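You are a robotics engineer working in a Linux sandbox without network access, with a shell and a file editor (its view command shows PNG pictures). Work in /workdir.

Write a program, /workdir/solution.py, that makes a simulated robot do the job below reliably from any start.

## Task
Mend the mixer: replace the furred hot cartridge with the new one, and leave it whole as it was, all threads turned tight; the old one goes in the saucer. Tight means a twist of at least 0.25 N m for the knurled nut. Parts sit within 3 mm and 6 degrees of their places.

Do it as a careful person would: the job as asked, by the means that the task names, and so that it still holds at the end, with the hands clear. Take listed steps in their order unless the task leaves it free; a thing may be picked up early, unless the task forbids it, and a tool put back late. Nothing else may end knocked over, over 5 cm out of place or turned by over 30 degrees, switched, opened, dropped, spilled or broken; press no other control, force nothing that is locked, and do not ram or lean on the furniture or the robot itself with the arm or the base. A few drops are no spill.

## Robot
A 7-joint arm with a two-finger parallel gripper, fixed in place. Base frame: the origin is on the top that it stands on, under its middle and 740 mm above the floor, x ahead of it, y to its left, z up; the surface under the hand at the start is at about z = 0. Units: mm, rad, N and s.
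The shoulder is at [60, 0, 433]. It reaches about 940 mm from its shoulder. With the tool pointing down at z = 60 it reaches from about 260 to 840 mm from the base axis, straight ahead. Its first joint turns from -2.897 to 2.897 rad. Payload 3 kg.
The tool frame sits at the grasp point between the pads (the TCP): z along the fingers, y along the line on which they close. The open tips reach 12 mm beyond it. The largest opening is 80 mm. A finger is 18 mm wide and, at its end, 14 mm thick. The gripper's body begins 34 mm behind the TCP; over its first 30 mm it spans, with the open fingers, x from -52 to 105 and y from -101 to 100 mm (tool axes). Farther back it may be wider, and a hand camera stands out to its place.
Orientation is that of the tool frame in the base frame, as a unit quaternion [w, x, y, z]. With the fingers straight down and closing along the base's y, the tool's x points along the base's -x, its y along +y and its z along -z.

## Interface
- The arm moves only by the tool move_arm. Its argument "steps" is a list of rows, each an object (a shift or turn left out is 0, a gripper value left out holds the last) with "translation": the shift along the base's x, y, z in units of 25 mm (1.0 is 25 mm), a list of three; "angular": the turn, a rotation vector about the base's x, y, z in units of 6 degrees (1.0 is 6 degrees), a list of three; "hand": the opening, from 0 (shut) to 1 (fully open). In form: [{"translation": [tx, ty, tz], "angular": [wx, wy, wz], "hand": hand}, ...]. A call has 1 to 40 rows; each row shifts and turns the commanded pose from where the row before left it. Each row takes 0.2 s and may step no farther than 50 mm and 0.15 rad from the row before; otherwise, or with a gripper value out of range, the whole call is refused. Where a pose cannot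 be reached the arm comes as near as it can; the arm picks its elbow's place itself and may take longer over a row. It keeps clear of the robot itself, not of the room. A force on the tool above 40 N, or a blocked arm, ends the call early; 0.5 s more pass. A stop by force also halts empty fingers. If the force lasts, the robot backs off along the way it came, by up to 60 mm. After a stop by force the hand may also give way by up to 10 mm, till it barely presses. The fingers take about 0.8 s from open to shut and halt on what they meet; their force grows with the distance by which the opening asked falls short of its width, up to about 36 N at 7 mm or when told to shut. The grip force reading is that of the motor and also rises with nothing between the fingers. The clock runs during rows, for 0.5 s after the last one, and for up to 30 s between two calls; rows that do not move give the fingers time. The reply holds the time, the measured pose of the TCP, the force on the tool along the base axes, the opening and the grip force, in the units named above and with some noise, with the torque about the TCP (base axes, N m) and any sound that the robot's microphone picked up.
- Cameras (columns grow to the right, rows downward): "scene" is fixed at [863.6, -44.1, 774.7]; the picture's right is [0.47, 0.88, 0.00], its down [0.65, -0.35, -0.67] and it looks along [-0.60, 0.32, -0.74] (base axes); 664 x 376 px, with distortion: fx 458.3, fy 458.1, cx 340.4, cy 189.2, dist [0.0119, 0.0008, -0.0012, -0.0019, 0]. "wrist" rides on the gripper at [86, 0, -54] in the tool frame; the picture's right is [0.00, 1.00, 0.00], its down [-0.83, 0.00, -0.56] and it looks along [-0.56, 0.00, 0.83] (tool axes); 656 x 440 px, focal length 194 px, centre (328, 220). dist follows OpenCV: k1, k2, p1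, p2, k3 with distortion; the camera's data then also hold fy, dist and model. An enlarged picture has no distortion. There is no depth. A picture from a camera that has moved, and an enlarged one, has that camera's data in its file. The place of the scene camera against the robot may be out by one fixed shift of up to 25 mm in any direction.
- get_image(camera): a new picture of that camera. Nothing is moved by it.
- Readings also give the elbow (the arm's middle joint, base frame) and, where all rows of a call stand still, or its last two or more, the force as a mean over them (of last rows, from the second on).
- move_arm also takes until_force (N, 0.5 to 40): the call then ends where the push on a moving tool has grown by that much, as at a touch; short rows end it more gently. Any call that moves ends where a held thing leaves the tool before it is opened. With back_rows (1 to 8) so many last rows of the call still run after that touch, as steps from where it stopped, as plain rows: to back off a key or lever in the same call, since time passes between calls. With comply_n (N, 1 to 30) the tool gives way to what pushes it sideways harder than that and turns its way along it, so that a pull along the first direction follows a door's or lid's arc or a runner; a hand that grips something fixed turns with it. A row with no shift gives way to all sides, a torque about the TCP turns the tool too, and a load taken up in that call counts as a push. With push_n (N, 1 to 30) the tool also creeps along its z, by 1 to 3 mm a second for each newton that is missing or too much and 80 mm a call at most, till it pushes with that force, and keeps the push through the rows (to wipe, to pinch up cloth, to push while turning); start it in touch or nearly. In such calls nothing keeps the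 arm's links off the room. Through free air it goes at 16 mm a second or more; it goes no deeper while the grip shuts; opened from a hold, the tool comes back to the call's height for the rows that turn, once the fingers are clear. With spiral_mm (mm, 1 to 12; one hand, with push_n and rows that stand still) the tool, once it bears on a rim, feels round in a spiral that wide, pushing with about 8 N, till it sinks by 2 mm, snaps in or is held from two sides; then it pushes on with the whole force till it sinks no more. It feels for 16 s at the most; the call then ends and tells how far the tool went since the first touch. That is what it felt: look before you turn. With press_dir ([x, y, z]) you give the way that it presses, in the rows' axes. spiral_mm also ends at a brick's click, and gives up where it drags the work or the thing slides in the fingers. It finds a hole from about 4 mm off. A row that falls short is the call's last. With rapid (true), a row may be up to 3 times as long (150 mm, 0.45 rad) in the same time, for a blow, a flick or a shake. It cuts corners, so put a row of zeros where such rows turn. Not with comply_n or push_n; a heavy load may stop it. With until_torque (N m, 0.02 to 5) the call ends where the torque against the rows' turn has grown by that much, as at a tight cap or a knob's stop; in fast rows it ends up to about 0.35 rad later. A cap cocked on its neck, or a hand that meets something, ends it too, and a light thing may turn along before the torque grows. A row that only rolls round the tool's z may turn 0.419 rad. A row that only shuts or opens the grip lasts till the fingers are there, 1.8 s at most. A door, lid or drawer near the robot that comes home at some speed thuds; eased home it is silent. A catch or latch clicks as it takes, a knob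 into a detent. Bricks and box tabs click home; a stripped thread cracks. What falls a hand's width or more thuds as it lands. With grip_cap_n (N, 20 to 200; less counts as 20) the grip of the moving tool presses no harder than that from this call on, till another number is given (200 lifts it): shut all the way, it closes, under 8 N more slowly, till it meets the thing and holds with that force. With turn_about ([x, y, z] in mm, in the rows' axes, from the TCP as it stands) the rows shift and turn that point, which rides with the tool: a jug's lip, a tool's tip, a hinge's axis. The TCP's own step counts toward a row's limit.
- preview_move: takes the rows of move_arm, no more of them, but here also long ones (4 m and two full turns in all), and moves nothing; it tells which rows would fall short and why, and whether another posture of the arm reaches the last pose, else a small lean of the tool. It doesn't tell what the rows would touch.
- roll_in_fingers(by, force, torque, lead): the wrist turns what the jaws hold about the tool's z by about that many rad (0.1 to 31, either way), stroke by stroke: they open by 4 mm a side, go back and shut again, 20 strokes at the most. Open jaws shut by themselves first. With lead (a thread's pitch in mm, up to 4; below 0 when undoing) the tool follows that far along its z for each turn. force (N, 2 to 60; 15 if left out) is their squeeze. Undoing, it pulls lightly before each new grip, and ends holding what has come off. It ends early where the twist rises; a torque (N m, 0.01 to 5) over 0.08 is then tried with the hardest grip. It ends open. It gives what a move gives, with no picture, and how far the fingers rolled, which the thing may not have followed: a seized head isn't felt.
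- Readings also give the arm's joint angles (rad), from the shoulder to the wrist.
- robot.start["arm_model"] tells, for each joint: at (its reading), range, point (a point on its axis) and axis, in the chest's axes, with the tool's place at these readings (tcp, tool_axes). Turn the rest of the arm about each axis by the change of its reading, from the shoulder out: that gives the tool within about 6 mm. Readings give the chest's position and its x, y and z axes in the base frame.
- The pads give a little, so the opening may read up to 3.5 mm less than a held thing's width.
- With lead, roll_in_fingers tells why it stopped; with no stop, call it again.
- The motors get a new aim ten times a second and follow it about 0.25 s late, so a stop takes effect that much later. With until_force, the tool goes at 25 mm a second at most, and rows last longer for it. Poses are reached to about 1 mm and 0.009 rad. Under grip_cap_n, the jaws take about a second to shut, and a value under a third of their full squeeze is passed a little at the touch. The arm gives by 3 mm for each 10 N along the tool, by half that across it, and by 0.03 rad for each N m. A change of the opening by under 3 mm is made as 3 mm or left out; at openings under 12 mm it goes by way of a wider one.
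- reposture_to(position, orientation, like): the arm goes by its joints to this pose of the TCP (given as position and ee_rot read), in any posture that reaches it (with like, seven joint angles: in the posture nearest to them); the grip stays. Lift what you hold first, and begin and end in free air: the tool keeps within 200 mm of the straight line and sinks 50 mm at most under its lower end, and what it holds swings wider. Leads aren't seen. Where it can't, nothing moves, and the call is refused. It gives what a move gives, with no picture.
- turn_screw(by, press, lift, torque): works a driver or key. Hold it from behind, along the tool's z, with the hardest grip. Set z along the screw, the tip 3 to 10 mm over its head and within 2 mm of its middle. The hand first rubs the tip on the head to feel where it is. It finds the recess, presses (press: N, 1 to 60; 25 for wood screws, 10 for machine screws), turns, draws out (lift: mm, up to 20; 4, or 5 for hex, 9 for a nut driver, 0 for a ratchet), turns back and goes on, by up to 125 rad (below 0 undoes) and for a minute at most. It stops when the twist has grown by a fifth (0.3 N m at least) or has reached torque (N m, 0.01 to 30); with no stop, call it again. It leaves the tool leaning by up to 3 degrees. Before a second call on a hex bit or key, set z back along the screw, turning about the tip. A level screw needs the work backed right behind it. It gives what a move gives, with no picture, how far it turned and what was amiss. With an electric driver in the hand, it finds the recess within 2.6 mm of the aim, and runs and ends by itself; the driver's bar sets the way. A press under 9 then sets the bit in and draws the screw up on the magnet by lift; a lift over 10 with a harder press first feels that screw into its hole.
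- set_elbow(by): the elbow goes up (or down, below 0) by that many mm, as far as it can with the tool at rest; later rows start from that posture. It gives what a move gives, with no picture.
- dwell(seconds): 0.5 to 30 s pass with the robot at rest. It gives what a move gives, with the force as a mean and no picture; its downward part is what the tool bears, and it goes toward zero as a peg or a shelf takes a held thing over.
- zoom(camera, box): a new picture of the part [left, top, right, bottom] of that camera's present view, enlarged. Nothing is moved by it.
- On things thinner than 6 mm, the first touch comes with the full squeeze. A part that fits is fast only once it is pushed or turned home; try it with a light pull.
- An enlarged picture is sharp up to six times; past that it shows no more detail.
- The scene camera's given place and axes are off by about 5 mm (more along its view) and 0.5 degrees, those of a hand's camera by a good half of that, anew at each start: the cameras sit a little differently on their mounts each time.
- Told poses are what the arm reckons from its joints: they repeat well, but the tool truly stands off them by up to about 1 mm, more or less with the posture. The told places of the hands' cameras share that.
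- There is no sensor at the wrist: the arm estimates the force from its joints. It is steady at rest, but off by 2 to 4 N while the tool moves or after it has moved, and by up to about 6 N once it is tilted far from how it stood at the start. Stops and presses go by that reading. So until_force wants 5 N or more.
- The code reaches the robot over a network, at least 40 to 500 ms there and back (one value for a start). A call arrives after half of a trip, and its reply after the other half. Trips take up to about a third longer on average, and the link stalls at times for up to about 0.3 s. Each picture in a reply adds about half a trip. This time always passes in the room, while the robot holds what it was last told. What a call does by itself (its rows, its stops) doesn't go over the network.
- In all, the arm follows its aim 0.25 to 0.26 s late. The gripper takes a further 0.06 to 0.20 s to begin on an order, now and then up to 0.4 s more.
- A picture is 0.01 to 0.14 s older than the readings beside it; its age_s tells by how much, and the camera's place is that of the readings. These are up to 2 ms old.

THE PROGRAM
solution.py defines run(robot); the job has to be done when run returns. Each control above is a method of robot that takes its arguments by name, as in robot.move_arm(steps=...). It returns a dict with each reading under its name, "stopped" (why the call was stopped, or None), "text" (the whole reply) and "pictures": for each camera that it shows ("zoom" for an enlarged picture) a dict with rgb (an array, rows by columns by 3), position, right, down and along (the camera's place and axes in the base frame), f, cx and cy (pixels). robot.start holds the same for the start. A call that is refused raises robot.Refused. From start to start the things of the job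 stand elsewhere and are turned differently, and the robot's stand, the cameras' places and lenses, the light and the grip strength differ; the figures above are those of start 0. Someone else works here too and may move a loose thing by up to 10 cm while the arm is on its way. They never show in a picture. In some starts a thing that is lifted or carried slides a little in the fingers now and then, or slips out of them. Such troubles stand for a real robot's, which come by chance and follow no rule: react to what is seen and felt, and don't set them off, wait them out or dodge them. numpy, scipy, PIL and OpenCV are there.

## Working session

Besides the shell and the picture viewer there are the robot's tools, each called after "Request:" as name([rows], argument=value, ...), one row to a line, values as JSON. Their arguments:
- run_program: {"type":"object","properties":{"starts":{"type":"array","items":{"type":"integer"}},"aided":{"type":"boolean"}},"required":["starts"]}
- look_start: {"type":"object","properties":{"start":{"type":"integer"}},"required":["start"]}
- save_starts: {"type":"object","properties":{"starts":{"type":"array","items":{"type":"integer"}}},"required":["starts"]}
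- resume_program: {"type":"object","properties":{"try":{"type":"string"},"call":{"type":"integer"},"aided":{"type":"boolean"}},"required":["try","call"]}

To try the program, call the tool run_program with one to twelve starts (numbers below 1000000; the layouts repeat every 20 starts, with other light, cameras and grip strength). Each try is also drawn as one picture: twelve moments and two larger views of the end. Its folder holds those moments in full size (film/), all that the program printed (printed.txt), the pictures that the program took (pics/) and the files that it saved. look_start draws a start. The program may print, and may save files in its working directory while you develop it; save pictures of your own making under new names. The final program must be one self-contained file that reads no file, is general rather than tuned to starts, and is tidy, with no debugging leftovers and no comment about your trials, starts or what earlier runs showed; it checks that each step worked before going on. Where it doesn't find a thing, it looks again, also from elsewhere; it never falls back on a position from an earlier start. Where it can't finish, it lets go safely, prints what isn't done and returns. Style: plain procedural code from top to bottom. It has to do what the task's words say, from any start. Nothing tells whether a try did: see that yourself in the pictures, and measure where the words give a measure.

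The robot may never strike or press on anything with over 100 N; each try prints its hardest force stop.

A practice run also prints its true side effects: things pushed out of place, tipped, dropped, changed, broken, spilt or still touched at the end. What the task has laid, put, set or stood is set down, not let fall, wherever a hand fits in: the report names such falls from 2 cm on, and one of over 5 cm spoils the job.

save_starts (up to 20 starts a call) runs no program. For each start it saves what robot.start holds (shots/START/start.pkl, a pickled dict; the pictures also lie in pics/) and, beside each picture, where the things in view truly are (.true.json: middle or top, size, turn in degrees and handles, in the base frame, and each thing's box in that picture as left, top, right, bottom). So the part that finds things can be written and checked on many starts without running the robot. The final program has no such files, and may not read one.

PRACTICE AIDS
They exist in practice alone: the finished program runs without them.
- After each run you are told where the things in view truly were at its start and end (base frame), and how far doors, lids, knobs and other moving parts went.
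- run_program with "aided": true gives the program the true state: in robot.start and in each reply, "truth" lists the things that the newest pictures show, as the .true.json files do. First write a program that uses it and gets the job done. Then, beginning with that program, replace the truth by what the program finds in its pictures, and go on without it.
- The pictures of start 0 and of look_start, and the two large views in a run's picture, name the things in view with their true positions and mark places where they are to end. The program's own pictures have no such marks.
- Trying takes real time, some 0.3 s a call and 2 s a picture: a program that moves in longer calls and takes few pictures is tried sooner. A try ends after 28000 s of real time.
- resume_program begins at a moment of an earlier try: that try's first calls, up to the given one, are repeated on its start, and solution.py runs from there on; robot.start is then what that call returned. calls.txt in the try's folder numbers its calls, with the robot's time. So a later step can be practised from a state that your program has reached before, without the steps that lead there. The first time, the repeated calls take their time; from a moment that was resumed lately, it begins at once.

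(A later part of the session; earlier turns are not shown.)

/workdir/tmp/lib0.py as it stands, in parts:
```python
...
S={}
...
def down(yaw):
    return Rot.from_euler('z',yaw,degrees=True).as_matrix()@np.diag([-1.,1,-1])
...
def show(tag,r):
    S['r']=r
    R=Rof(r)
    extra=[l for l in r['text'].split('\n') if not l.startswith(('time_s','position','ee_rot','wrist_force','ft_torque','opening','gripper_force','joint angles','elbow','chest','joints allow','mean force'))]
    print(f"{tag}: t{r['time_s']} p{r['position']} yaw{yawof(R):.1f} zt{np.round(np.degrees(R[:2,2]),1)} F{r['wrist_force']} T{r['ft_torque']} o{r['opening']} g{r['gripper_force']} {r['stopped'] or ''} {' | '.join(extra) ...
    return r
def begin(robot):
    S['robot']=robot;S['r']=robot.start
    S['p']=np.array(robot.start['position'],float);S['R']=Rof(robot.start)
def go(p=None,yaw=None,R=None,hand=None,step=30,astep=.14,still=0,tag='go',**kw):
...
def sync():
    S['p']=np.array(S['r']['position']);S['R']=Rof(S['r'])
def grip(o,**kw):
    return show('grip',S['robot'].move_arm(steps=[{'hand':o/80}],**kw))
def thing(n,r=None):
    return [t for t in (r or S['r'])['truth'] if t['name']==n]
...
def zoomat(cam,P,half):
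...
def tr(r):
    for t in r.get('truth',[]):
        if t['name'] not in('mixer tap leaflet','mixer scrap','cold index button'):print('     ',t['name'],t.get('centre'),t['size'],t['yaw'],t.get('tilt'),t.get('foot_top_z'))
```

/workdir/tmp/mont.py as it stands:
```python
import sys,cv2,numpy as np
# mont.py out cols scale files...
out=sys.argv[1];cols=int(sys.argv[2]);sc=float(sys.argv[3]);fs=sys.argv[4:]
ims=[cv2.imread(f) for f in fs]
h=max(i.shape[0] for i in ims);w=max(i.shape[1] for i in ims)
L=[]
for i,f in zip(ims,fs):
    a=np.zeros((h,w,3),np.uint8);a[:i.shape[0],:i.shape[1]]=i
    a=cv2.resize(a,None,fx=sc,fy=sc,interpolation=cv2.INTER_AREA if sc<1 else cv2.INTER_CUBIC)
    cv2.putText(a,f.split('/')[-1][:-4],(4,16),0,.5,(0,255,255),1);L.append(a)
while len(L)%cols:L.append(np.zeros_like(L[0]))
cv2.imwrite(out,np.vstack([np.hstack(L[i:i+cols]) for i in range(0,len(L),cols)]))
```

View /workdir/tmp/m.png

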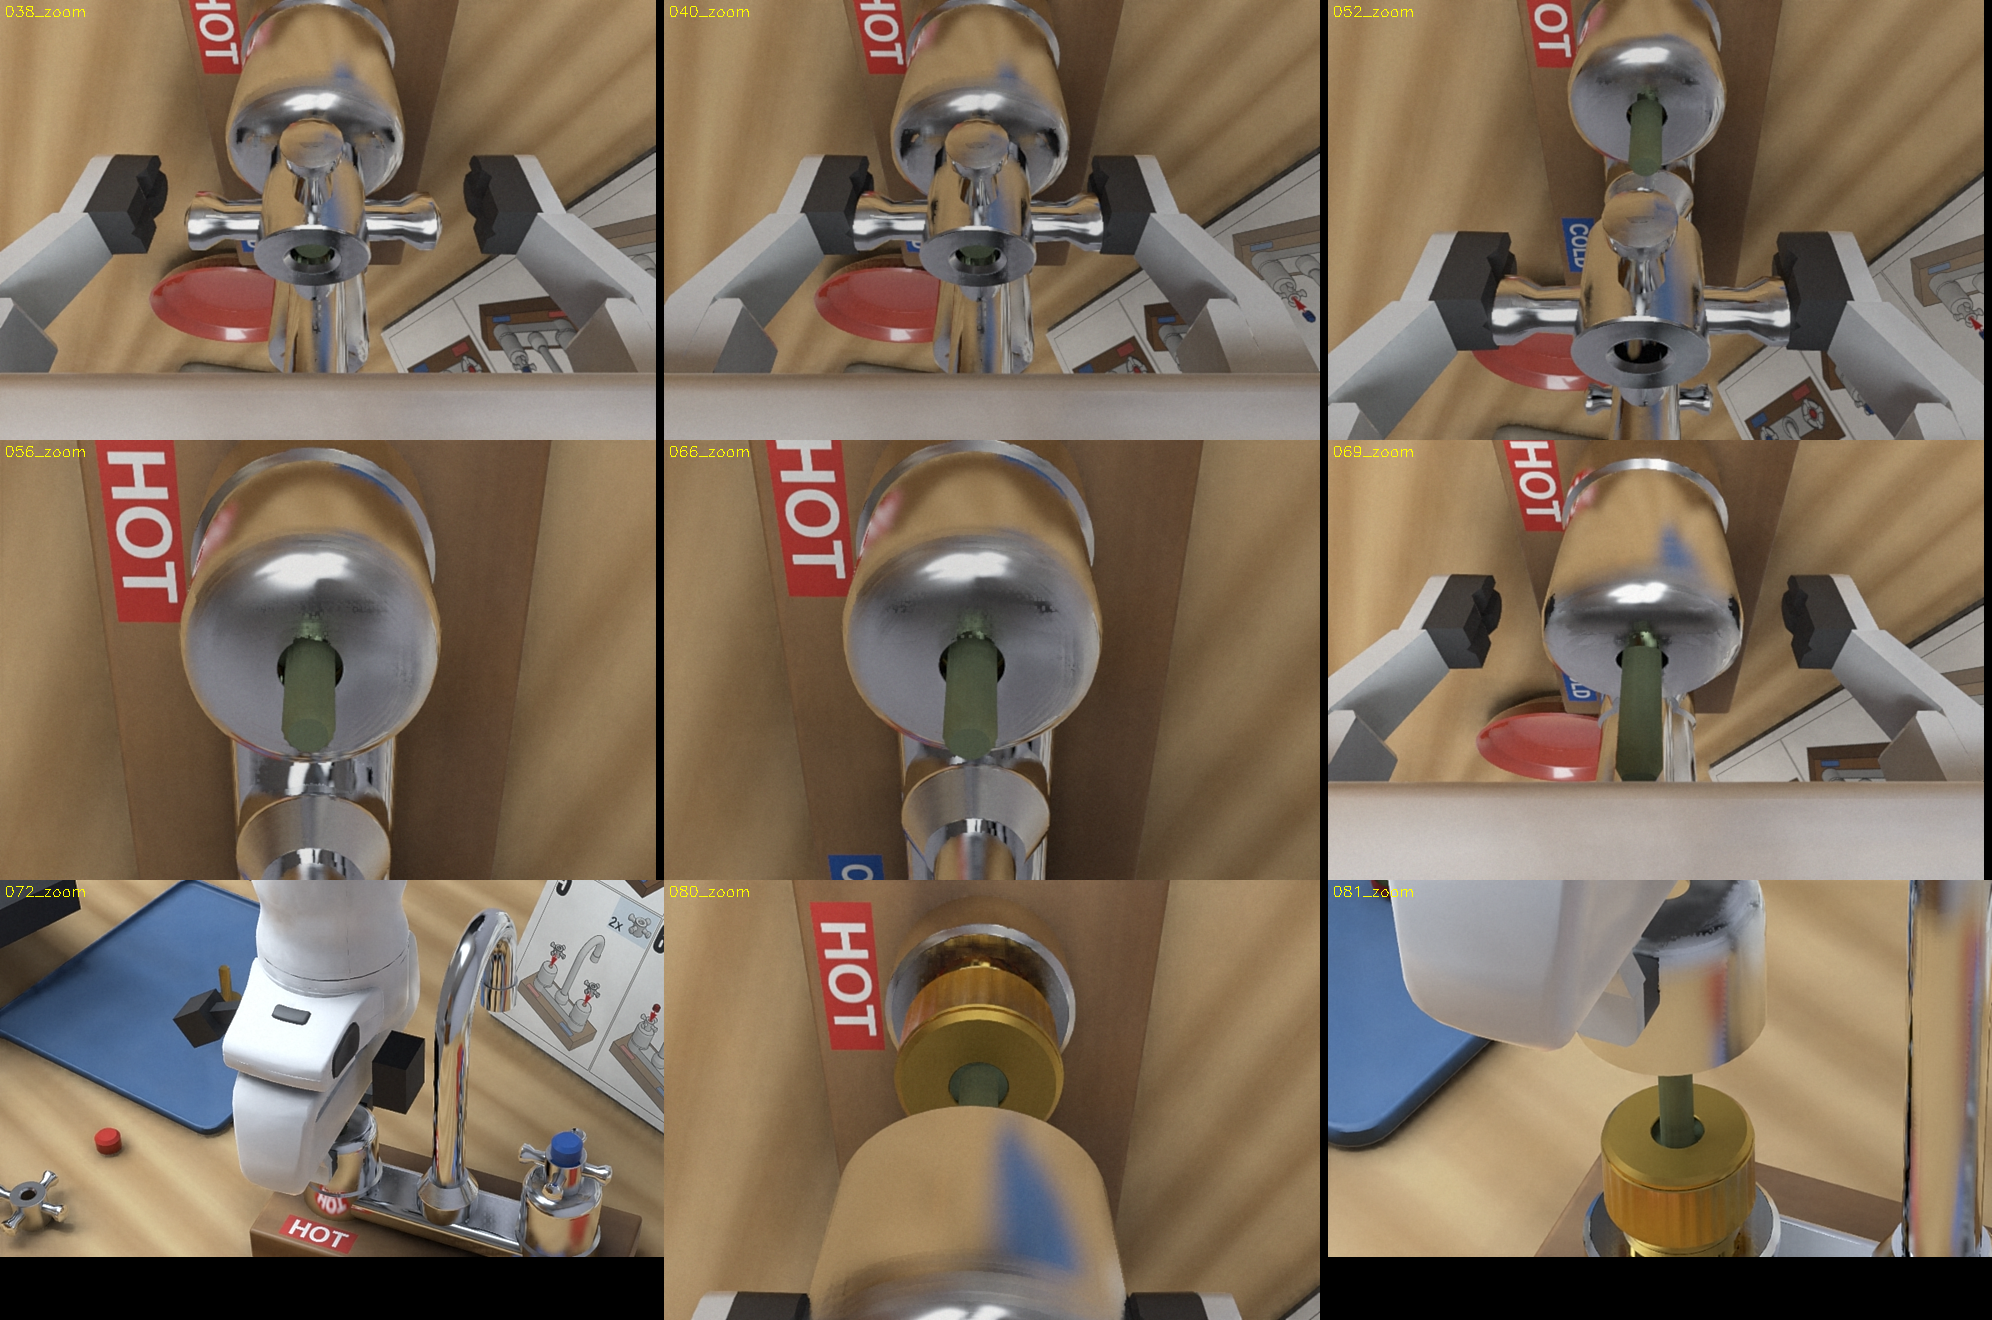

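```bash
cd /workdir && sed -i "s/{r\['stopped'\] or ''} {/{/; s/\[:400\]/[:130]/" tmp/lib0.py && cat tmp/lib0.py > solution.py; cat >> solution.py <<'E'
def run(robot):
    begin(robot)
    H=np.array([510,169.]);Y=23
    S['p']=np.array([*H,170.]);S['R']=down(Y)
    go([*H,200],Y)
    go([420,-30,200],Y)
    go([420,-30,45],Y)
    go([420,-30,25],Y,step=3,until_force=6)
    grip(80);sync()
    r=go([420,-30,200],Y,hand=80)
    go([*H,170],Y)
    zoomat('wrist',[*H,100],40)
    go([*H,91],Y,hand=55,until_force=8)
    for a in (-20,-30,-35,-40,-45):
        go(yaw=Y+a,until_torque=.6,astep=.05)
    zoomat('scene',[*H,140],120)
    for a in (0,20,30,35,40,45):
        go(yaw=Y+a,until_torque=.6,astep=.07)
    zoomat('scene',[*H,140],120)
    go(yaw=Y-40)
    grip(0)
    for a in (-39,-38,-37,-36,-35,-34,-32,-30,-25,-20,-10,0,20,40):
        go(yaw=Y+a,still=2)
    r=zoomat('wrist',[*H,90],40);tr(r)
E
```

```text
(no output)
```

Request:
resume_program(try="runs/005_start16", call=65, aided=true)

```text
start 16: the program ran to its end; ended at 151 s after 40 calls; force stops 0; side effects: mixer hot nut is still touched; picture: runs/006_start16/film.png
truly, at the start (base frame, mm): spare mixer tap middle [569.0, 220.0, 124.0], turned 23.0 degrees; new cartridge middle [289.0, 251.0, 34.0], turned 12.0 degrees; chrome shroud middle [510.0, 169.0, 79.0], turned 23.0 degrees; cross head middle [510.0, 169.0, 112.0], turned 23.0 degrees; chrome shroud middle [648.0, 227.0, 79.0], turned 23.0 degrees; cross head middle [648.0, 227.0, 112.0], turned 23.0 degrees; hot index button middle [510.0, 169.0, 129.0], turned 23.0 degrees; cold index button middle [648.0, 227.0, 129.0], turned 23.0 degrees; mixer scrap top [803.0, 216.0, 5.0], turned 0.0 degrees; blue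 parts tray middle [236.0, 260.0, 5.0], turned 12.0 degrees
truly, at the end (base frame, mm): spare mixer tap middle [569.0, 220.0, 124.0], turned 23.0 degrees; new cartridge middle [289.0, 251.0, 34.0], turned 12.0 degrees; chrome shroud middle [420.0, -31.0, 21.0], turned 23.0 degrees; cross head middle [349.0, 21.0, 12.0], turned 23.0 degrees; chrome shroud middle [648.0, 227.0, 79.0], turned 23.0 degrees; cross head middle [648.0, 227.0, 112.0], turned 23.0 degrees; knurled nut middle [510.0, 169.0, 81.0], turned 105.0 degrees; hot index button middle [330.0, 100.0, 7.0], turned 23.0 degrees; cold index button middle [648.0, 227.0, 129.0], turned 23.0 degrees; furred hot cartridge middle [510.0, 169.0, 92.0], turned 23.0 degrees; mixer scrap top [803.0, 216.0, 5.0], turned 0.0 degrees; blue parts tray middle [236.0, 260.0, 5.0], turned 12.0 degrees; saucer middle [803.0, 216.0, 12.0], turned 0.0 degrees; mixer tap leaflet middle [644.0, 489.0, 133.0], turned -5.0 degrees
9.6, 168.9, 90.6] yaw-17.2 zt[ 0.2 -0. ] F[0.2, 0.6, -0.3] T[-0.09, 0.05, -0.15] o55.1 g0.1 
grip: t129.8 p[509.6, 168.8, 90.5] yaw-17.1 zt[ 0.2 -0. ] F[-0.2, 0.6, -0.1] T[-0.08, -0.01, -0.2] o39.8 g27.8 
go: t131.2 p[509.6, 168.8, 90.5] yaw-16.1 zt[ 0.2 -0. ] F[0.2, 0.6, 0.4] T[-0.15, 0.07, -0.11] o39.8 g27.3 
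go: t132.6 p[509.6, 168.8, 90.5] yaw-14.9 zt[ 0.2 -0. ] F[0.4, 0.7, 0.8] T[-0.17, 0.05, -0.06] o39.8 g28.1 
go: t134.0 p[509.6, 168.8, 90.5] yaw-14.2 zt[ 0.2 -0. ] F[0.3, 0.6, 0.8] T[-0.06, 0.0, -0.19] o39.8 g27.6 
go: t135.4 p[509.6, 168.8, 90.5] yaw-13.2 zt[ 0.2 -0. ] F[0.4, 0.5, 1.0] T[-0.21, 0.07, -0.07] o39.8 g27.8 
go: t136.8 p[509.6, 168.8, 90.5] yaw-12.2 zt[ 0.2 -0. ] F[0.3, 0.3, 0.6] T[-0.11, -0.03, -0.07] o39.8 g27.4 
go: t138.2 p[509.6, 168.8, 90.5] yaw-11.3 zt[ 0.2 -0. ] F[0.1, -0.6, 0.7] T[0.0, 0.06, -0.15] o39.8 g27.7 
go: t139.6 p[509.6, 168.8, 90.5] yaw-8.9 zt[ 0.1 -0. ] F[-0.1, 0.3, 0.7] T[-0.06, 0.0, -0.15] o39.8 g27.2 
go: t141.0 p[509.6, 168.8, 90.5] yaw-7.2 zt[ 0.1 -0. ] F[0.1, 1.1, 1.0] T[-0.19, 0.04, -0.03] o39.8 g27.8 
go: t142.4 p[509.6, 168.8, 90.6] yaw-2.2 zt[ 0.1 -0. ] F[0.6, 1.1, 0.4] T[-0.11, -0.01, 0.06] o39.8 g27.6 
go: t143.8 p[509.6, 168.8, 90.6] yaw2.7 zt[0.1 0. ] F[-0.4, 1.6, 1.2] T[-0.21, 0.0, -0.03] o39.8 g27.6 
go: t145.4 p[509.6, 168.7, 90.6] yaw12.9 zt[0.1 0. ] F[1.2, 1.8, 1.7] T[-0.27, 0.21, 0.0] o39.8 g27.1 
go: t147.0 p[509.6, 168.7, 90.6] yaw22.8 zt[0.1 0. ] F[-1.9, 2.8, 2.2] T[-0.38, 0.0, 0.0] o39.8 g27.8 
go: t148.8 p[509.7, 168.7, 90.7] yaw42.7 zt[-0.2 -0.2] F[-1.3, -1.7, 2.1] T[-0.33, -0.04, -0.06] o39.8 g27.6 
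go: t150.6 p[509.7, 168.7, 90.8] yaw63.1 zt[0.  0.2] F[0.5, 0.8, 0.7] T[-0.1, -0.03, -0.08] o39.5 g27.6 
      spare mixer tap [569.0, 220.0, 124.0] [240.0, 158.0, 248.0] 23.0 0 [0.0, 248.0]
      chrome shroud [420.0, -31.0, 21.0] [50.0, 50.0, 42.0] 23.0 0 [0.0, 42.0]
      cross head [349.0, 21.0, 12.0] [58.0, 58.0, 24.0] 23.0 0 [0.0, 24.0]
      chrome shroud [648.0, 227.0, 79.0] [50.0, 50.0, 42.0] 23.0 0 [58.0, 100.0]
      cross head [648.0, 227.0, 112.0] [58.0, 58.0, 24.0] 23.0 0 [100.0, 124.0]
      knurled nut [510.0, 169.0, 81.0] [41.0, 41.0, 24.0] 105.0 0 [69.0, 93.0]
      hot index button [330.0, 100.0, 7.0] [19.0, 19.0, 13.0] 23.0 0 [0.0, 13.0]
      furred hot cartridge [510.0, 169.0, 92.0] [24.0, 24.0, 60.0] 23.0 0 [62.0, 122.0]
      blue parts tray [236.0, 260.0, 5.0] [240.0, 260.0, 9.0] 12.0 0 [0.0, 9.0]
      saucer [803.0, 216.0, 12.0] [140.0, 136.0, 24.0] 0.0 0 [0.0, 24.0]
```

```bash
cd /workdir && head -22 runs/006_start16/printed.txt | cut -c1-170; tail -1 runs/006_start16/calls.txt; python3 tmp/mont.py tmp/m.png 2 1 $(ls runs/006_start16/pics/*zoom.png | tail -4)
```

```text
go: t89.9 p[509.9, 168.6, 200.1] yaw23.0 zt[-0.1 -0. ] F[-0.5, -0.6, -0.3] T[0.1, -0.04, -0.21] o49.4 g28.2 
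go: t92.2 p[420.5, -31.2, 199.7] yaw23.0 zt[-0.1 -0. ] F[0.6, 1.3, 0.5] T[-0.15, 0.11, -0.11] o49.4 g28.4 
go: t94.2 p[420.1, -30.1, 45.2] yaw23.0 zt[-0.1 -0. ] F[0.4, 0.1, -0.1] T[-0.13, 0.07, -0.05] o49.4 g27.7 
go: t96.1 p[419.9, -30.5, 34.0] yaw23.0 zt[-0.1 -0. ] F[1.7, 0.3, 2.0] T[-0.02, 0.27, 0.06] o49.4 g28.4 stopped in row 6: the force on the tool changed by as much as was 
grip: t97.5 p[419.9, -30.6, 33.9] yaw23.0 zt[-0.1 -0. ] F[1.9, -0.2, 0.9] T[-0.01, 0.26, 0.06] o80.1 g0.0 
go: t99.5 p[420.2, -30.2, 200.4] yaw23.0 zt[0.2 0. ] F[0.4, 2.4, -0.8] T[-0.3, 0.04, -0.32] o80.1 g0.0 
go: t101.9 p[510.0, 168.9, 169.0] yaw23.0 zt[-0.1 -0.1] F[-0.7, 0.6, 1.2] T[-0.16, -0.21, -0.02] o80.1 g0.2 
go: t106.3 p[509.8, 169.3, 90.3] yaw23.0 zt[0.1 0. ] F[1.0, 0.8, 0.1] T[-0.13, 0.05, 0.08] o55.1 g0.0 
go: t108.5 p[509.7, 169.0, 90.7] yaw2.9 zt[0.1 0. ] F[1.0, -0.2, 0.8] T[-0.02, 0.16, -0.06] o55.1 g0.1 
go: t110.1 p[509.7, 169.0, 90.5] yaw-7.2 zt[ 0.2 -0. ] F[-0.7, -0.8, 0.9] T[0.07, -0.1, 0.0] o55.1 g0.0 
go: t111.3 p[509.7, 169.0, 90.4] yaw-12.2 zt[ 0.2 -0. ] F[-0.8, -0.9, 1.0] T[0.13, -0.1, 0.0] o55.1 g0.0 
go: t112.5 p[509.7, 169.0, 90.3] yaw-17.2 zt[ 0.2 -0. ] F[-0.4, -0.4, 1.6] T[0.0, 0.0, -0.05] o55.1 g0.0 
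go: t113.7 p[509.7, 168.9, 90.2] yaw-22.3 zt[ 0.2 -0. ] F[0.3, -0.5, 1.6] T[-0.02, 0.1, -0.02] o55.1 g0.1 
go: t117.8 p[509.8, 168.9, 90.3] yaw22.8 zt[0.1 0.1] F[-0.1, 1.9, 0.3] T[-0.22, 0.03, 0.03] o55.1 g0.1 
go: t119.6 p[509.9, 169.1, 91.2] yaw43.1 zt[-0.   0.1] F[0.3, 1.0, 0.5] T[-0.14, 0.02, -0.05] o55.1 g0.1 
go: t121.0 p[509.8, 168.8, 90.4] yaw53.2 zt[-0.1  0.1] F[0.1, -0.3, 0.1] T[0.04, -0.13, -0.06] o55.1 g0.1 
go: t122.1 p[509.8, 168.9, 90.3] yaw58.0 zt[-0.1  0.1] F[0.1, 2.0, 0.9] T[-0.23, -0.02, -0.06] o55.1 g0.1 
go: t123.3 p[509.8, 168.9, 90.2] yaw62.9 zt[-0.1  0.1] F[-1.0, 2.8, 1.0] T[-0.25, -0.13, -0.07] o55.1 g0.1 
go: t124.5 p[509.7, 169.0, 90.7] yaw68.1 zt[-0.2  0. ] F[-1.5, 2.2, 1.9] T[-0.25, -0.27, -0.03] o55.1 g0.0 
go: t127.9 p[509.6, 168.9, 90.6] yaw-17.2 zt[ 0.2 -0. ] F[0.2, 0.6, -0.3] T[-0.09, 0.05, -0.15] o55.1 g0.1 
grip: t129.8 p[509.6, 168.8, 90.5] yaw-17.1 zt[ 0.2 -0. ] F[-0.2, 0.6, -0.1] T[-0.08, -0.01, -0.2] o39.8 g27.8 
go: t131.2 p[509.6, 168.8, 90.5] yaw-16.1 zt[ 0.2 -0. ] F[0.2, 0.6, 0.4] T[-0.15, 0.07, -0.11] o39.8 g27.3 
105 150.9 s zoom
```

View /workdir/tmp/m.png

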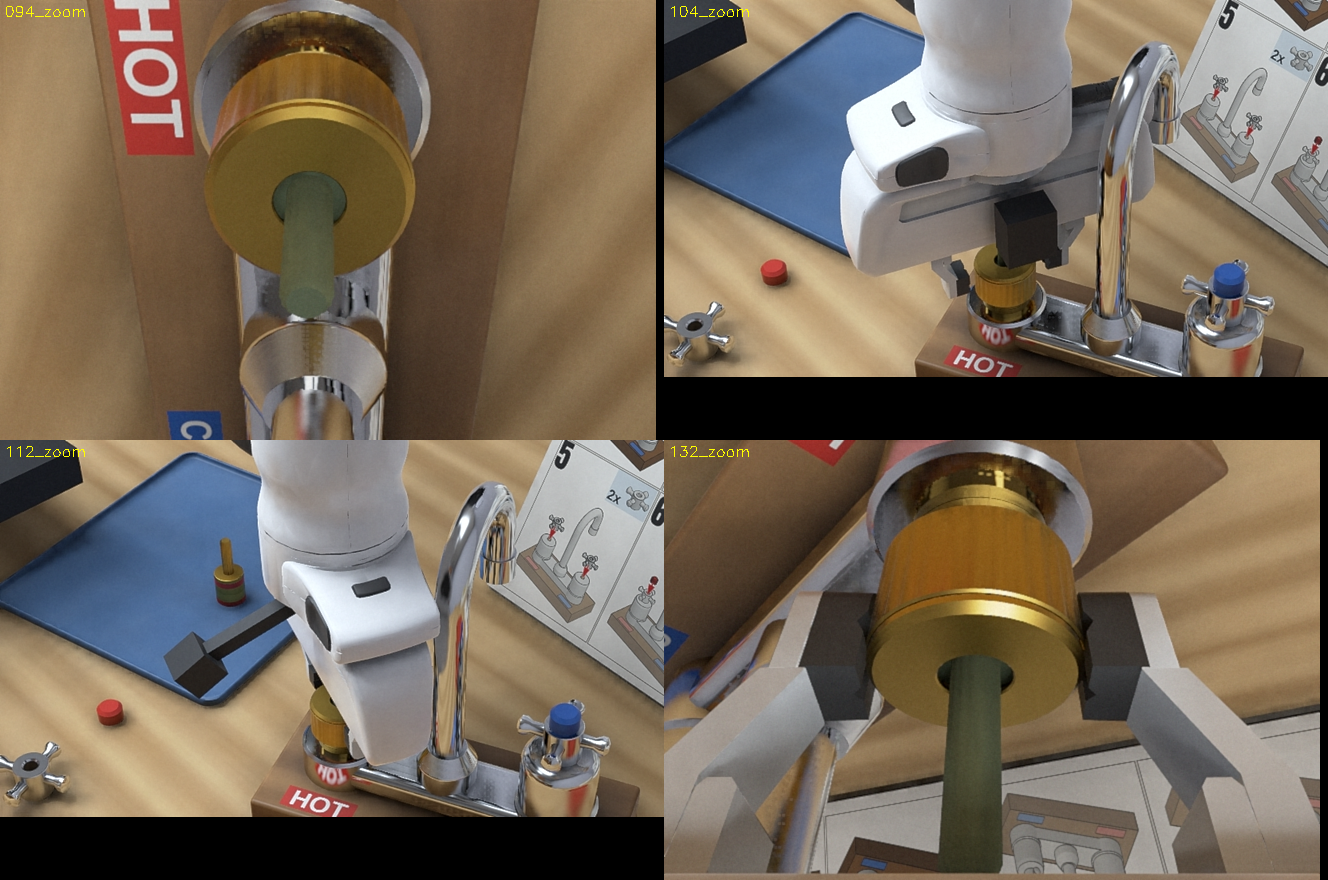

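```bash
cd /workdir && cat tmp/lib0.py > solution.py; cat >> solution.py <<'E'
def run(robot):
    begin(robot)
    H=np.array([509.8,168.9]);Y=23
    S['p']=np.array([510,169,91.]);S['R']=down(Y+40)
    z=91
    for k in range(25):
        robot.move_arm(steps=[{'hand':50/80}])
        robot.move_arm(steps=[{'angular':[0,0,-20/6]}]*4)
        r=robot.move_arm(steps=[{'hand':0}]);f0=r['wrist_force'][2]
        r=robot.move_arm(steps=[{'angular':[0,0,10/6]}]*8+[{}]*2);f1=r['wrist_force'][2];t1=r['ft_torque'][2]
        r=robot.move_arm(steps=[{'translation':[0,0,2.5/25]}]+[{}]*3);f2=r['wrist_force'][2];z2=r['position'][2]
        r=robot.get_image(camera='wrist')
        t=thing('knurled nut',r)
        print(k,f0,f1,t1,f2,z2,r['opening'],[(x['centre'],x['yaw'],x['tilt']) for x in t])
        if f2>-3.5:break
        r=robot.move_arm(steps=[{'translation':[0,0,-2.2/25]}])
    S['r']=r;sync()
    r=zoomat('wrist',[*H,90],40);tr(r)
E
```

```text
(no output)
```

Request:
resume_program(try="runs/006_start16", call=105, aided=true)

```text
start 16: the program crashed; ended at 161 s after 6 calls; force stops 0; side effects: mixer hot nut is still touched; picture: runs/007_start16/film.png
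truly, at the start (base frame, mm): spare mixer tap middle [569.0, 220.0, 124.0], turned 23.0 degrees; new cartridge middle [289.0, 251.0, 34.0], turned 12.0 degrees; chrome shroud middle [510.0, 169.0, 79.0], turned 23.0 degrees; cross head middle [510.0, 169.0, 112.0], turned 23.0 degrees; chrome shroud middle [648.0, 227.0, 79.0], turned 23.0 degrees; cross head middle [648.0, 227.0, 112.0], turned 23.0 degrees; hot index button middle [510.0, 169.0, 129.0], turned 23.0 degrees; cold index button middle [648.0, 227.0, 129.0], turned 23.0 degrees; mixer scrap top [803.0, 216.0, 5.0], turned 0.0 degrees; blue parts tray middle [236.0, 260.0, 5.0], turned 12.0 degrees
truly, at the end (base frame, mm): spare mixer tap middle [569.0, 220.0, 124.0], turned 23.0 degrees; new cartridge middle [289.0, 251.0, 34.0], turned 12.0 degrees; chrome shroud middle [420.0, -31.0, 21.0], turned 23.0 degrees; cross head middle [349.0, 21.0, 12.0], turned 23.0 degrees; chrome shroud middle [648.0, 227.0, 79.0], turned 23.0 degrees; cross head middle [648.0, 227.0, 112.0], turned 23.0 degrees; knurled nut middle [510.0, 169.0, 82.0], turned -176.0 degrees; hot index button middle [330.0, 100.0, 7.0], turned 23.0 degrees; cold index button middle [648.0, 227.0, 129.0], turned 23.0 degrees; furred hot cartridge middle [510.0, 169.0, 92.0], turned 23.0 degrees; mixer scrap top [803.0, 216.0, 5.0], turned 0.0 degrees; blue parts tray middle [236.0, 260.0, 5.0], turned 12.0 degrees; saucer middle [803.0, 216.0, 12.0], turned 0.0 degrees; mixer tap leaflet middle [644.0, 489.0, 133.0], turned -5.0 degrees
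Traceback (most recent call last):
  File "solution.py", line 64, in run
    print(k,f0,f1,t1,f2,z2,r['opening'],[(x['centre'],x['yaw'],x['tilt']) for x in t])
                           ~^^^^^^^^^^^
KeyError: 'opening'
```

```bash
cd /workdir && sed -i "s/        r=robot.get_image(camera='wrist')/        g=robot.get_image(camera='wrist')/; s/t=thing('knurled nut',r)/t=thing('knurled nut',g)/" solution.py
```

```text
(no output)
```

Request:
resume_program(try="runs/006_start16", call=105, aided=true)

```text
start 16: the program ran to its end; ended at 290 s after 91 calls; force stops 0; side effects: mixer hot nut is still touched; picture: runs/008_start16/film.png
truly, at the start (base frame, mm): spare mixer tap middle [569.0, 220.0, 124.0], turned 23.0 degrees; new cartridge middle [289.0, 251.0, 34.0], turned 12.0 degrees; chrome shroud middle [510.0, 169.0, 79.0], turned 23.0 degrees; cross head middle [510.0, 169.0, 112.0], turned 23.0 degrees; chrome shroud middle [648.0, 227.0, 79.0], turned 23.0 degrees; cross head middle [648.0, 227.0, 112.0], turned 23.0 degrees; hot index button middle [510.0, 169.0, 129.0], turned 23.0 degrees; cold index button middle [648.0, 227.0, 129.0], turned 23.0 degrees; mixer scrap top [803.0, 216.0, 5.0], turned 0.0 degrees; blue parts tray middle [236.0, 260.0, 5.0], turned 12.0 degrees
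truly, at the end (base frame, mm): spare mixer tap middle [569.0, 220.0, 124.0], turned 23.0 degrees; new cartridge middle [289.0, 251.0, 34.0], turned 12.0 degrees; chrome shroud middle [420.0, -31.0, 21.0], turned 23.0 degrees; cross head middle [349.0, 21.0, 12.0], turned 23.0 degrees; chrome shroud middle [648.0, 227.0, 79.0], turned 23.0 degrees; cross head middle [648.0, 227.0, 112.0], turned 23.0 degrees; knurled nut middle [510.0, 169.0, 87.0], turned 65.0 degrees; hot index button middle [330.0, 100.0, 7.0], turned 23.0 degrees; cold index button middle [648.0, 227.0, 129.0], turned 23.0 degrees; furred hot cartridge middle [510.0, 169.0, 92.0], turned 23.0 degrees; mixer scrap top [803.0, 216.0, 5.0], turned 0.0 degrees; blue parts tray middle [236.0, 260.0, 5.0], turned 12.0 degrees; saucer middle [803.0, 216.0, 12.0], turned 0.0 degrees; mixer tap leaflet middle [644.0, 489.0, 133.0], turned -5.0 degrees
0 0.8 0.3 0.06 -8.2 91.4 40.3 [([510.0, 169.0, 82.0], -175.0, 0)]
1 0.8 3.0 -0.01 -4.4 91.6 39.8 [([510.0, 169.0, 82.0], -96.0, 0)]
2 -0.8 0.7 -0.13 -6.5 91.9 39.5 [([510.0, 169.0, 82.0], -16.0, 0)]
3 0.5 3.5 -0.02 -7.5 92.4 40.3 [([510.0, 169.0, 83.0], 64.0, 0)]
4 0.0 1.1 -0.08 -6.4 92.1 40.0 [([510.0, 169.0, 83.0], 144.0, 0)]
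5 0.4 -0.4 -0.01 -6.7 92.0 39.8 [([510.0, 169.0, 83.0], -136.0, 0)]
6 0.8 -1.5 -0.1 -7.7 92.4 40.3 [([510.0, 169.0, 84.0], -55.0, 0)]
7 1.0 -0.1 -0.07 -6.5 92.9 40.0 [([510.0, 169.0, 84.0], 25.0, 0)]
8 0.8 -1.4 -0.07 -7.6 93.4 39.5 [([510.0, 169.0, 84.0], 105.0, 0)]
9 0.5 -0.3 -0.08 -6.6 93.5 40.3 [([510.0, 169.0, 85.0], -175.0, 0)]
10 0.3 -0.6 -0.05 -6.9 93.8 40.0 [([510.0, 169.0, 85.0], -95.0, 0)]
11 0.8 0.7 -0.04 -8.9 93.8 39.5 [([510.0, 169.0, 85.0], -15.0, 0)]
12 -0.3 -0.1 -0.14 -1.7 96.4 40.3 [([510.0, 169.0, 87.0], 65.0, 0)]
      spare mixer tap [569.0, 220.0, 124.0] [240.0, 158.0, 248.0] 23.0 0 [0.0, 248.0]
      new cartridge [289.0, 251.0, 34.0] [24.0, 24.0, 60.0] 12.0 0 [4.0, 64.0]
      chrome shroud [420.0, -31.0, 21.0] [50.0, 50.0, 42.0] 23.0 0 [0.0, 42.0]
      cross head [349.0, 21.0, 12.0] [58.0, 58.0, 24.0] 23.0 0 [0.0, 24.0]
      chrome shroud [648.0, 227.0, 79.0] [50.0, 50.0, 42.0] 23.0 0 [58.0, 100.0]
      cross head [648.0, 227.0, 112.0] [58.0, 58.0, 24.0] 23.0 0 [100.0, 124.0]
      knurled nut [510.0, 169.0, 87.0] [41.0, 41.0, 24.0] 65.0 0 [75.0, 99.0]
      hot index button [330.0, 100.0, 7.0] [19.0, 19.0, 13.0] 23.0 0 [0.0, 13.0]
      furred hot cartridge [510.0, 169.0, 92.0] [24.0, 24.0, 60.0] 23.0 0 [62.0, 122.0]
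      blue parts tray [236.0, 260.0, 5.0] [240.0, 260.0, 9.0] 12.0 0 [0.0, 9.0]
      saucer [803.0, 216.0, 12.0] [140.0, 136.0, 24.0] 0.0 0 [0.0, 24.0]
```

```bash
cd /workdir && tail -1 runs/008_start16/calls.txt; cat tmp/lib0.py > solution.py; cat >> solution.py <<'E'
def run(robot):
    begin(robot)
    H=np.array([510,169.]);Y=23
    show('d',robot.dwell(seconds=.5));sync()
    go([*H,150],until_force=10)
    go([*H,200],Y)
    go([400,70,200],Y)
    go([400,70,35],Y)
    go([400,70,12],Y,step=3,until_force=6)
    zoomat('wrist',[400,70,12],40)
    grip(80);sync()
    r=go([400,70,200],Y,hand=80)
    go([*H,170],Y)
    zoomat('wrist',[*H,90],35)
    zoomat('scene',[*H,90],45)
    go([*H,110],Y,hand=30,until_force=8)
    zoomat('wrist',[*H,90],35)
    grip(0)
    for k in range(8):
        go([*H,110+2*(k+1)],Y,still=2)
    go([*H,170],Y)
    zoomat('wrist',[*H,140],35)
    zoomat('scene',[*H,115],60)
    go([H[0]+30,H[1]+13,200],Y)
    r=zoomat('wrist',[*H,70],30);tr(r)
E
```

```text
196 289.4 s zoom
```

Request:
resume_program(try="runs/008_start16", call=196, aided=true)

```text
start 16: the program ran to its end; ended at 329 s after 29 calls; force stops 0; side effects: mixer worn is still touched; picture: runs/009_start16/film.png
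truly, at the start (base frame, mm): spare mixer tap middle [569.0, 220.0, 124.0], turned 23.0 degrees; new cartridge middle [289.0, 251.0, 34.0], turned 12.0 degrees; chrome shroud middle [510.0, 169.0, 79.0], turned 23.0 degrees; cross head middle [510.0, 169.0, 112.0], turned 23.0 degrees; chrome shroud middle [648.0, 227.0, 79.0], turned 23.0 degrees; cross head middle [648.0, 227.0, 112.0], turned 23.0 degrees; hot index button middle [510.0, 169.0, 129.0], turned 23.0 degrees; cold index button middle [648.0, 227.0, 129.0], turned 23.0 degrees; mixer scrap top [803.0, 216.0, 5.0], turned 0.0 degrees; blue parts tray middle [236.0, 260.0, 5.0], turned 12.0 degrees
truly, at the end (base frame, mm): spare mixer tap middle [569.0, 220.0, 124.0], turned 23.0 degrees; new cartridge middle [289.0, 251.0, 34.0], turned 12.0 degrees; chrome shroud middle [420.0, -31.0, 21.0], turned 23.0 degrees; cross head middle [349.0, 21.0, 12.0], turned 23.0 degrees; chrome shroud middle [648.0, 227.0, 79.0], turned 23.0 degrees; cross head middle [648.0, 227.0, 112.0], turned 23.0 degrees; knurled nut middle [400.0, 70.0, 12.0], turned 26.0 degrees; hot index button middle [330.0, 100.0, 7.0], turned 23.0 degrees; cold index button middle [648.0, 227.0, 129.0], turned 23.0 degrees; furred hot cartridge middle [540.0, 182.0, 182.0], turned 23.0 degrees; mixer scrap top [803.0, 216.0, 5.0], turned 0.0 degrees; saucer middle [803.0, 216.0, 12.0], turned 0.0 degrees; mixer tap leaflet middle [644.0, 489.0, 133.0], turned -5.0 degrees; blue parts tray middle [236.0, 260.0, 5.0], turned 12.0 degrees
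now lies on the row's line, as far alo
grip: t303.5 p[399.8, 70.4, 21.2] yaw23.3 zt[ 0.  -0.1] F[0.4, 0.4, -0.1] T[-0.02, 0.12, 0.07] o80.1 g0.1 
go: t305.5 p[399.6, 69.1, 199.3] yaw22.7 zt[0.1 0. ] F[-0.1, 1.1, -1.2] T[-0.24, 0.0, -0.17] o80.1 g0.2 
go: t307.4 p[510.1, 168.2, 169.2] yaw22.8 zt[-0.1 -0.1] F[-1.5, 0.5, 0.1] T[-0.12, -0.2, 0.04] o80.1 g0.0 
go: t311.9 p[509.6, 167.8, 109.7] yaw22.8 zt[0. 0.] F[0.7, 1.0, 0.7] T[-0.14, 0.13, 0.04] o29.9 g0.1 
grip: t313.8 p[509.5, 168.0, 109.7] yaw22.8 zt[0. 0.] F[0.7, 1.3, 0.7] T[-0.15, 0.14, 0.05] o8.6 g28.3 
go: t315.1 p[509.4, 168.1, 111.6] yaw22.8 zt[0.1 0. ] F[0.9, 0.6, -0.7] T[-0.06, 0.13, -0.08] o8.6 g27.6 
go: t316.5 p[509.8, 168.1, 113.8] yaw22.8 zt[0.1 0. ] F[1.5, 0.7, -1.4] T[-0.09, 0.18, -0.17] o8.6 g27.6 
go: t317.9 p[509.6, 168.2, 116.3] yaw22.8 zt[0.1 0. ] F[1.5, 0.4, -1.6] T[-0.08, 0.2, -0.23] o8.6 g28.1 
go: t319.3 p[509.5, 168.2, 118.0] yaw22.8 zt[0.1 0. ] F[1.3, 0.5, -2.0] T[-0.1, 0.2, -0.19] o8.6 g28.1 
go: t320.7 p[509.4, 168.1, 119.6] yaw22.8 zt[0.1 0. ] F[1.0, 0.6, -2.3] T[-0.08, 0.15, -0.24] o8.6 g28.0 
go: t322.1 p[509.6, 168.2, 121.9] yaw22.8 zt[0. 0.] F[-0.1, 0.5, -2.2] T[-0.07, 0.04, -0.25] o8.6 g27.2 
go: t323.5 p[509.4, 168.2, 123.5] yaw22.8 zt[0. 0.] F[-0.4, 0.2, -2.4] T[-0.07, 0.01, -0.22] o8.6 g27.9 
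go: t324.8 p[509.6, 168.0, 126.0] yaw22.8 zt[0. 0.] F[-0.2, 0.2, -2.1] T[-0.08, 0.01, -0.26] o8.6 g27.5 
go: t326.0 p[509.1, 168.7, 169.8] yaw22.8 zt[0. 0.] F[1.5, 0.9, -1.9] T[-0.21, 0.17, -0.26] o8.6 g28.3 
go: t328.1 p[540.1, 181.1, 200.1] yaw22.8 zt[ 0.  -0.1] F[-1.5, 0.5, -1.7] T[-0.27, -0.31, -0.12] o8.6 g28.1 
      spare mixer tap [569.0, 220.0, 124.0] [240.0, 158.0, 248.0] 23.0 0 [0.0, 248.0]
      new cartridge [289.0, 251.0, 34.0] [24.0, 24.0, 60.0] 12.0 0 [4.0, 64.0]
      chrome shroud [420.0, -31.0, 21.0] [50.0, 50.0, 42.0] 23.0 0 [0.0, 42.0]
      cross head [349.0, 21.0, 12.0] [58.0, 58.0, 24.0] 23.0 0 [0.0, 24.0]
      chrome shroud [648.0, 227.0, 79.0] [50.0, 50.0, 42.0] 23.0 0 [58.0, 100.0]
      cross head [648.0, 227.0, 112.0] [58.0, 58.0, 24.0] 23.0 0 [100.0, 124.0]
      knurled nut [400.0, 70.0, 12.0] [41.0, 41.0, 24.0] 26.0 0 [0.0, 24.0]
      hot index button [330.0, 100.0, 7.0] [19.0, 19.0, 13.0] 23.0 0 [0.0, 13.0]
      furred hot cartridge [540.0, 182.0, 182.0] [24.0, 24.0, 60.0] 23.0 0 [152.0, 212.0]
      saucer [803.0, 216.0, 12.0] [140.0, 136.0, 24.0] 0.0 0 [0.0, 24.0]
      blue parts tray [236.0, 260.0, 5.0] [240.0, 260.0, 9.0] 12.0 0 [0.0, 9.0]
```

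```bash
cd /workdir && head -9 runs/009_start16/printed.txt | cut -c1-170; tail -1 runs/009_start16/calls.txt; python3 tmp/mont.py tmp/m.png 3 1 $(ls runs/009_start16/pics/*zoom.png | tail -6)
```

```text
d: t290.9 p[509.9, 169.0, 96.5] yaw62.8 zt[0.1 0.2] F[0.4, 1.9, -1.6] T[-0.29, 0.0, -0.18] o40.3 g27.5 
go: t293.9 p[510.2, 169.2, 150.1] yaw62.8 zt[0.1 0.2] F[0.6, 1.2, -2.2] T[-0.08, 0.16, -0.26] o40.3 g28.1 
go: t295.6 p[509.6, 169.0, 200.3] yaw23.2 zt[ 0.1 -0.1] F[0.8, 0.0, -1.5] T[-0.06, 0.16, -0.21] o40.3 g28.0 
go: t297.4 p[399.7, 69.7, 200.2] yaw23.4 zt[ 0.1 -0.1] F[0.9, 1.5, -0.5] T[-0.13, 0.31, -0.09] o40.3 g27.9 
go: t299.5 p[399.8, 70.4, 35.1] yaw23.3 zt[ 0.  -0.1] F[-0.2, 1.0, -0.1] T[-0.14, 0.04, 0.04] o40.3 g28.2 
go: t301.7 p[399.8, 70.4, 21.2] yaw23.3 zt[ 0.  -0.1] F[0.2, 0.8, 0.4] T[-0.02, 0.11, 0.07] o40.3 g27.5 stopped in row 7: the force on the tool changed by as much as was 
grip: t303.5 p[399.8, 70.4, 21.2] yaw23.3 zt[ 0.  -0.1] F[0.4, 0.4, -0.1] T[-0.02, 0.12, 0.07] o80.1 g0.1 
go: t305.5 p[399.6, 69.1, 199.3] yaw22.7 zt[0.1 0. ] F[-0.1, 1.1, -1.2] T[-0.24, 0.0, -0.17] o80.1 g0.2 
go: t307.4 p[510.1, 168.2, 169.2] yaw22.8 zt[-0.1 -0.1] F[-1.5, 0.5, 0.1] T[-0.12, -0.2, 0.04] o80.1 g0.0 
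225 328.4 s zoom
```

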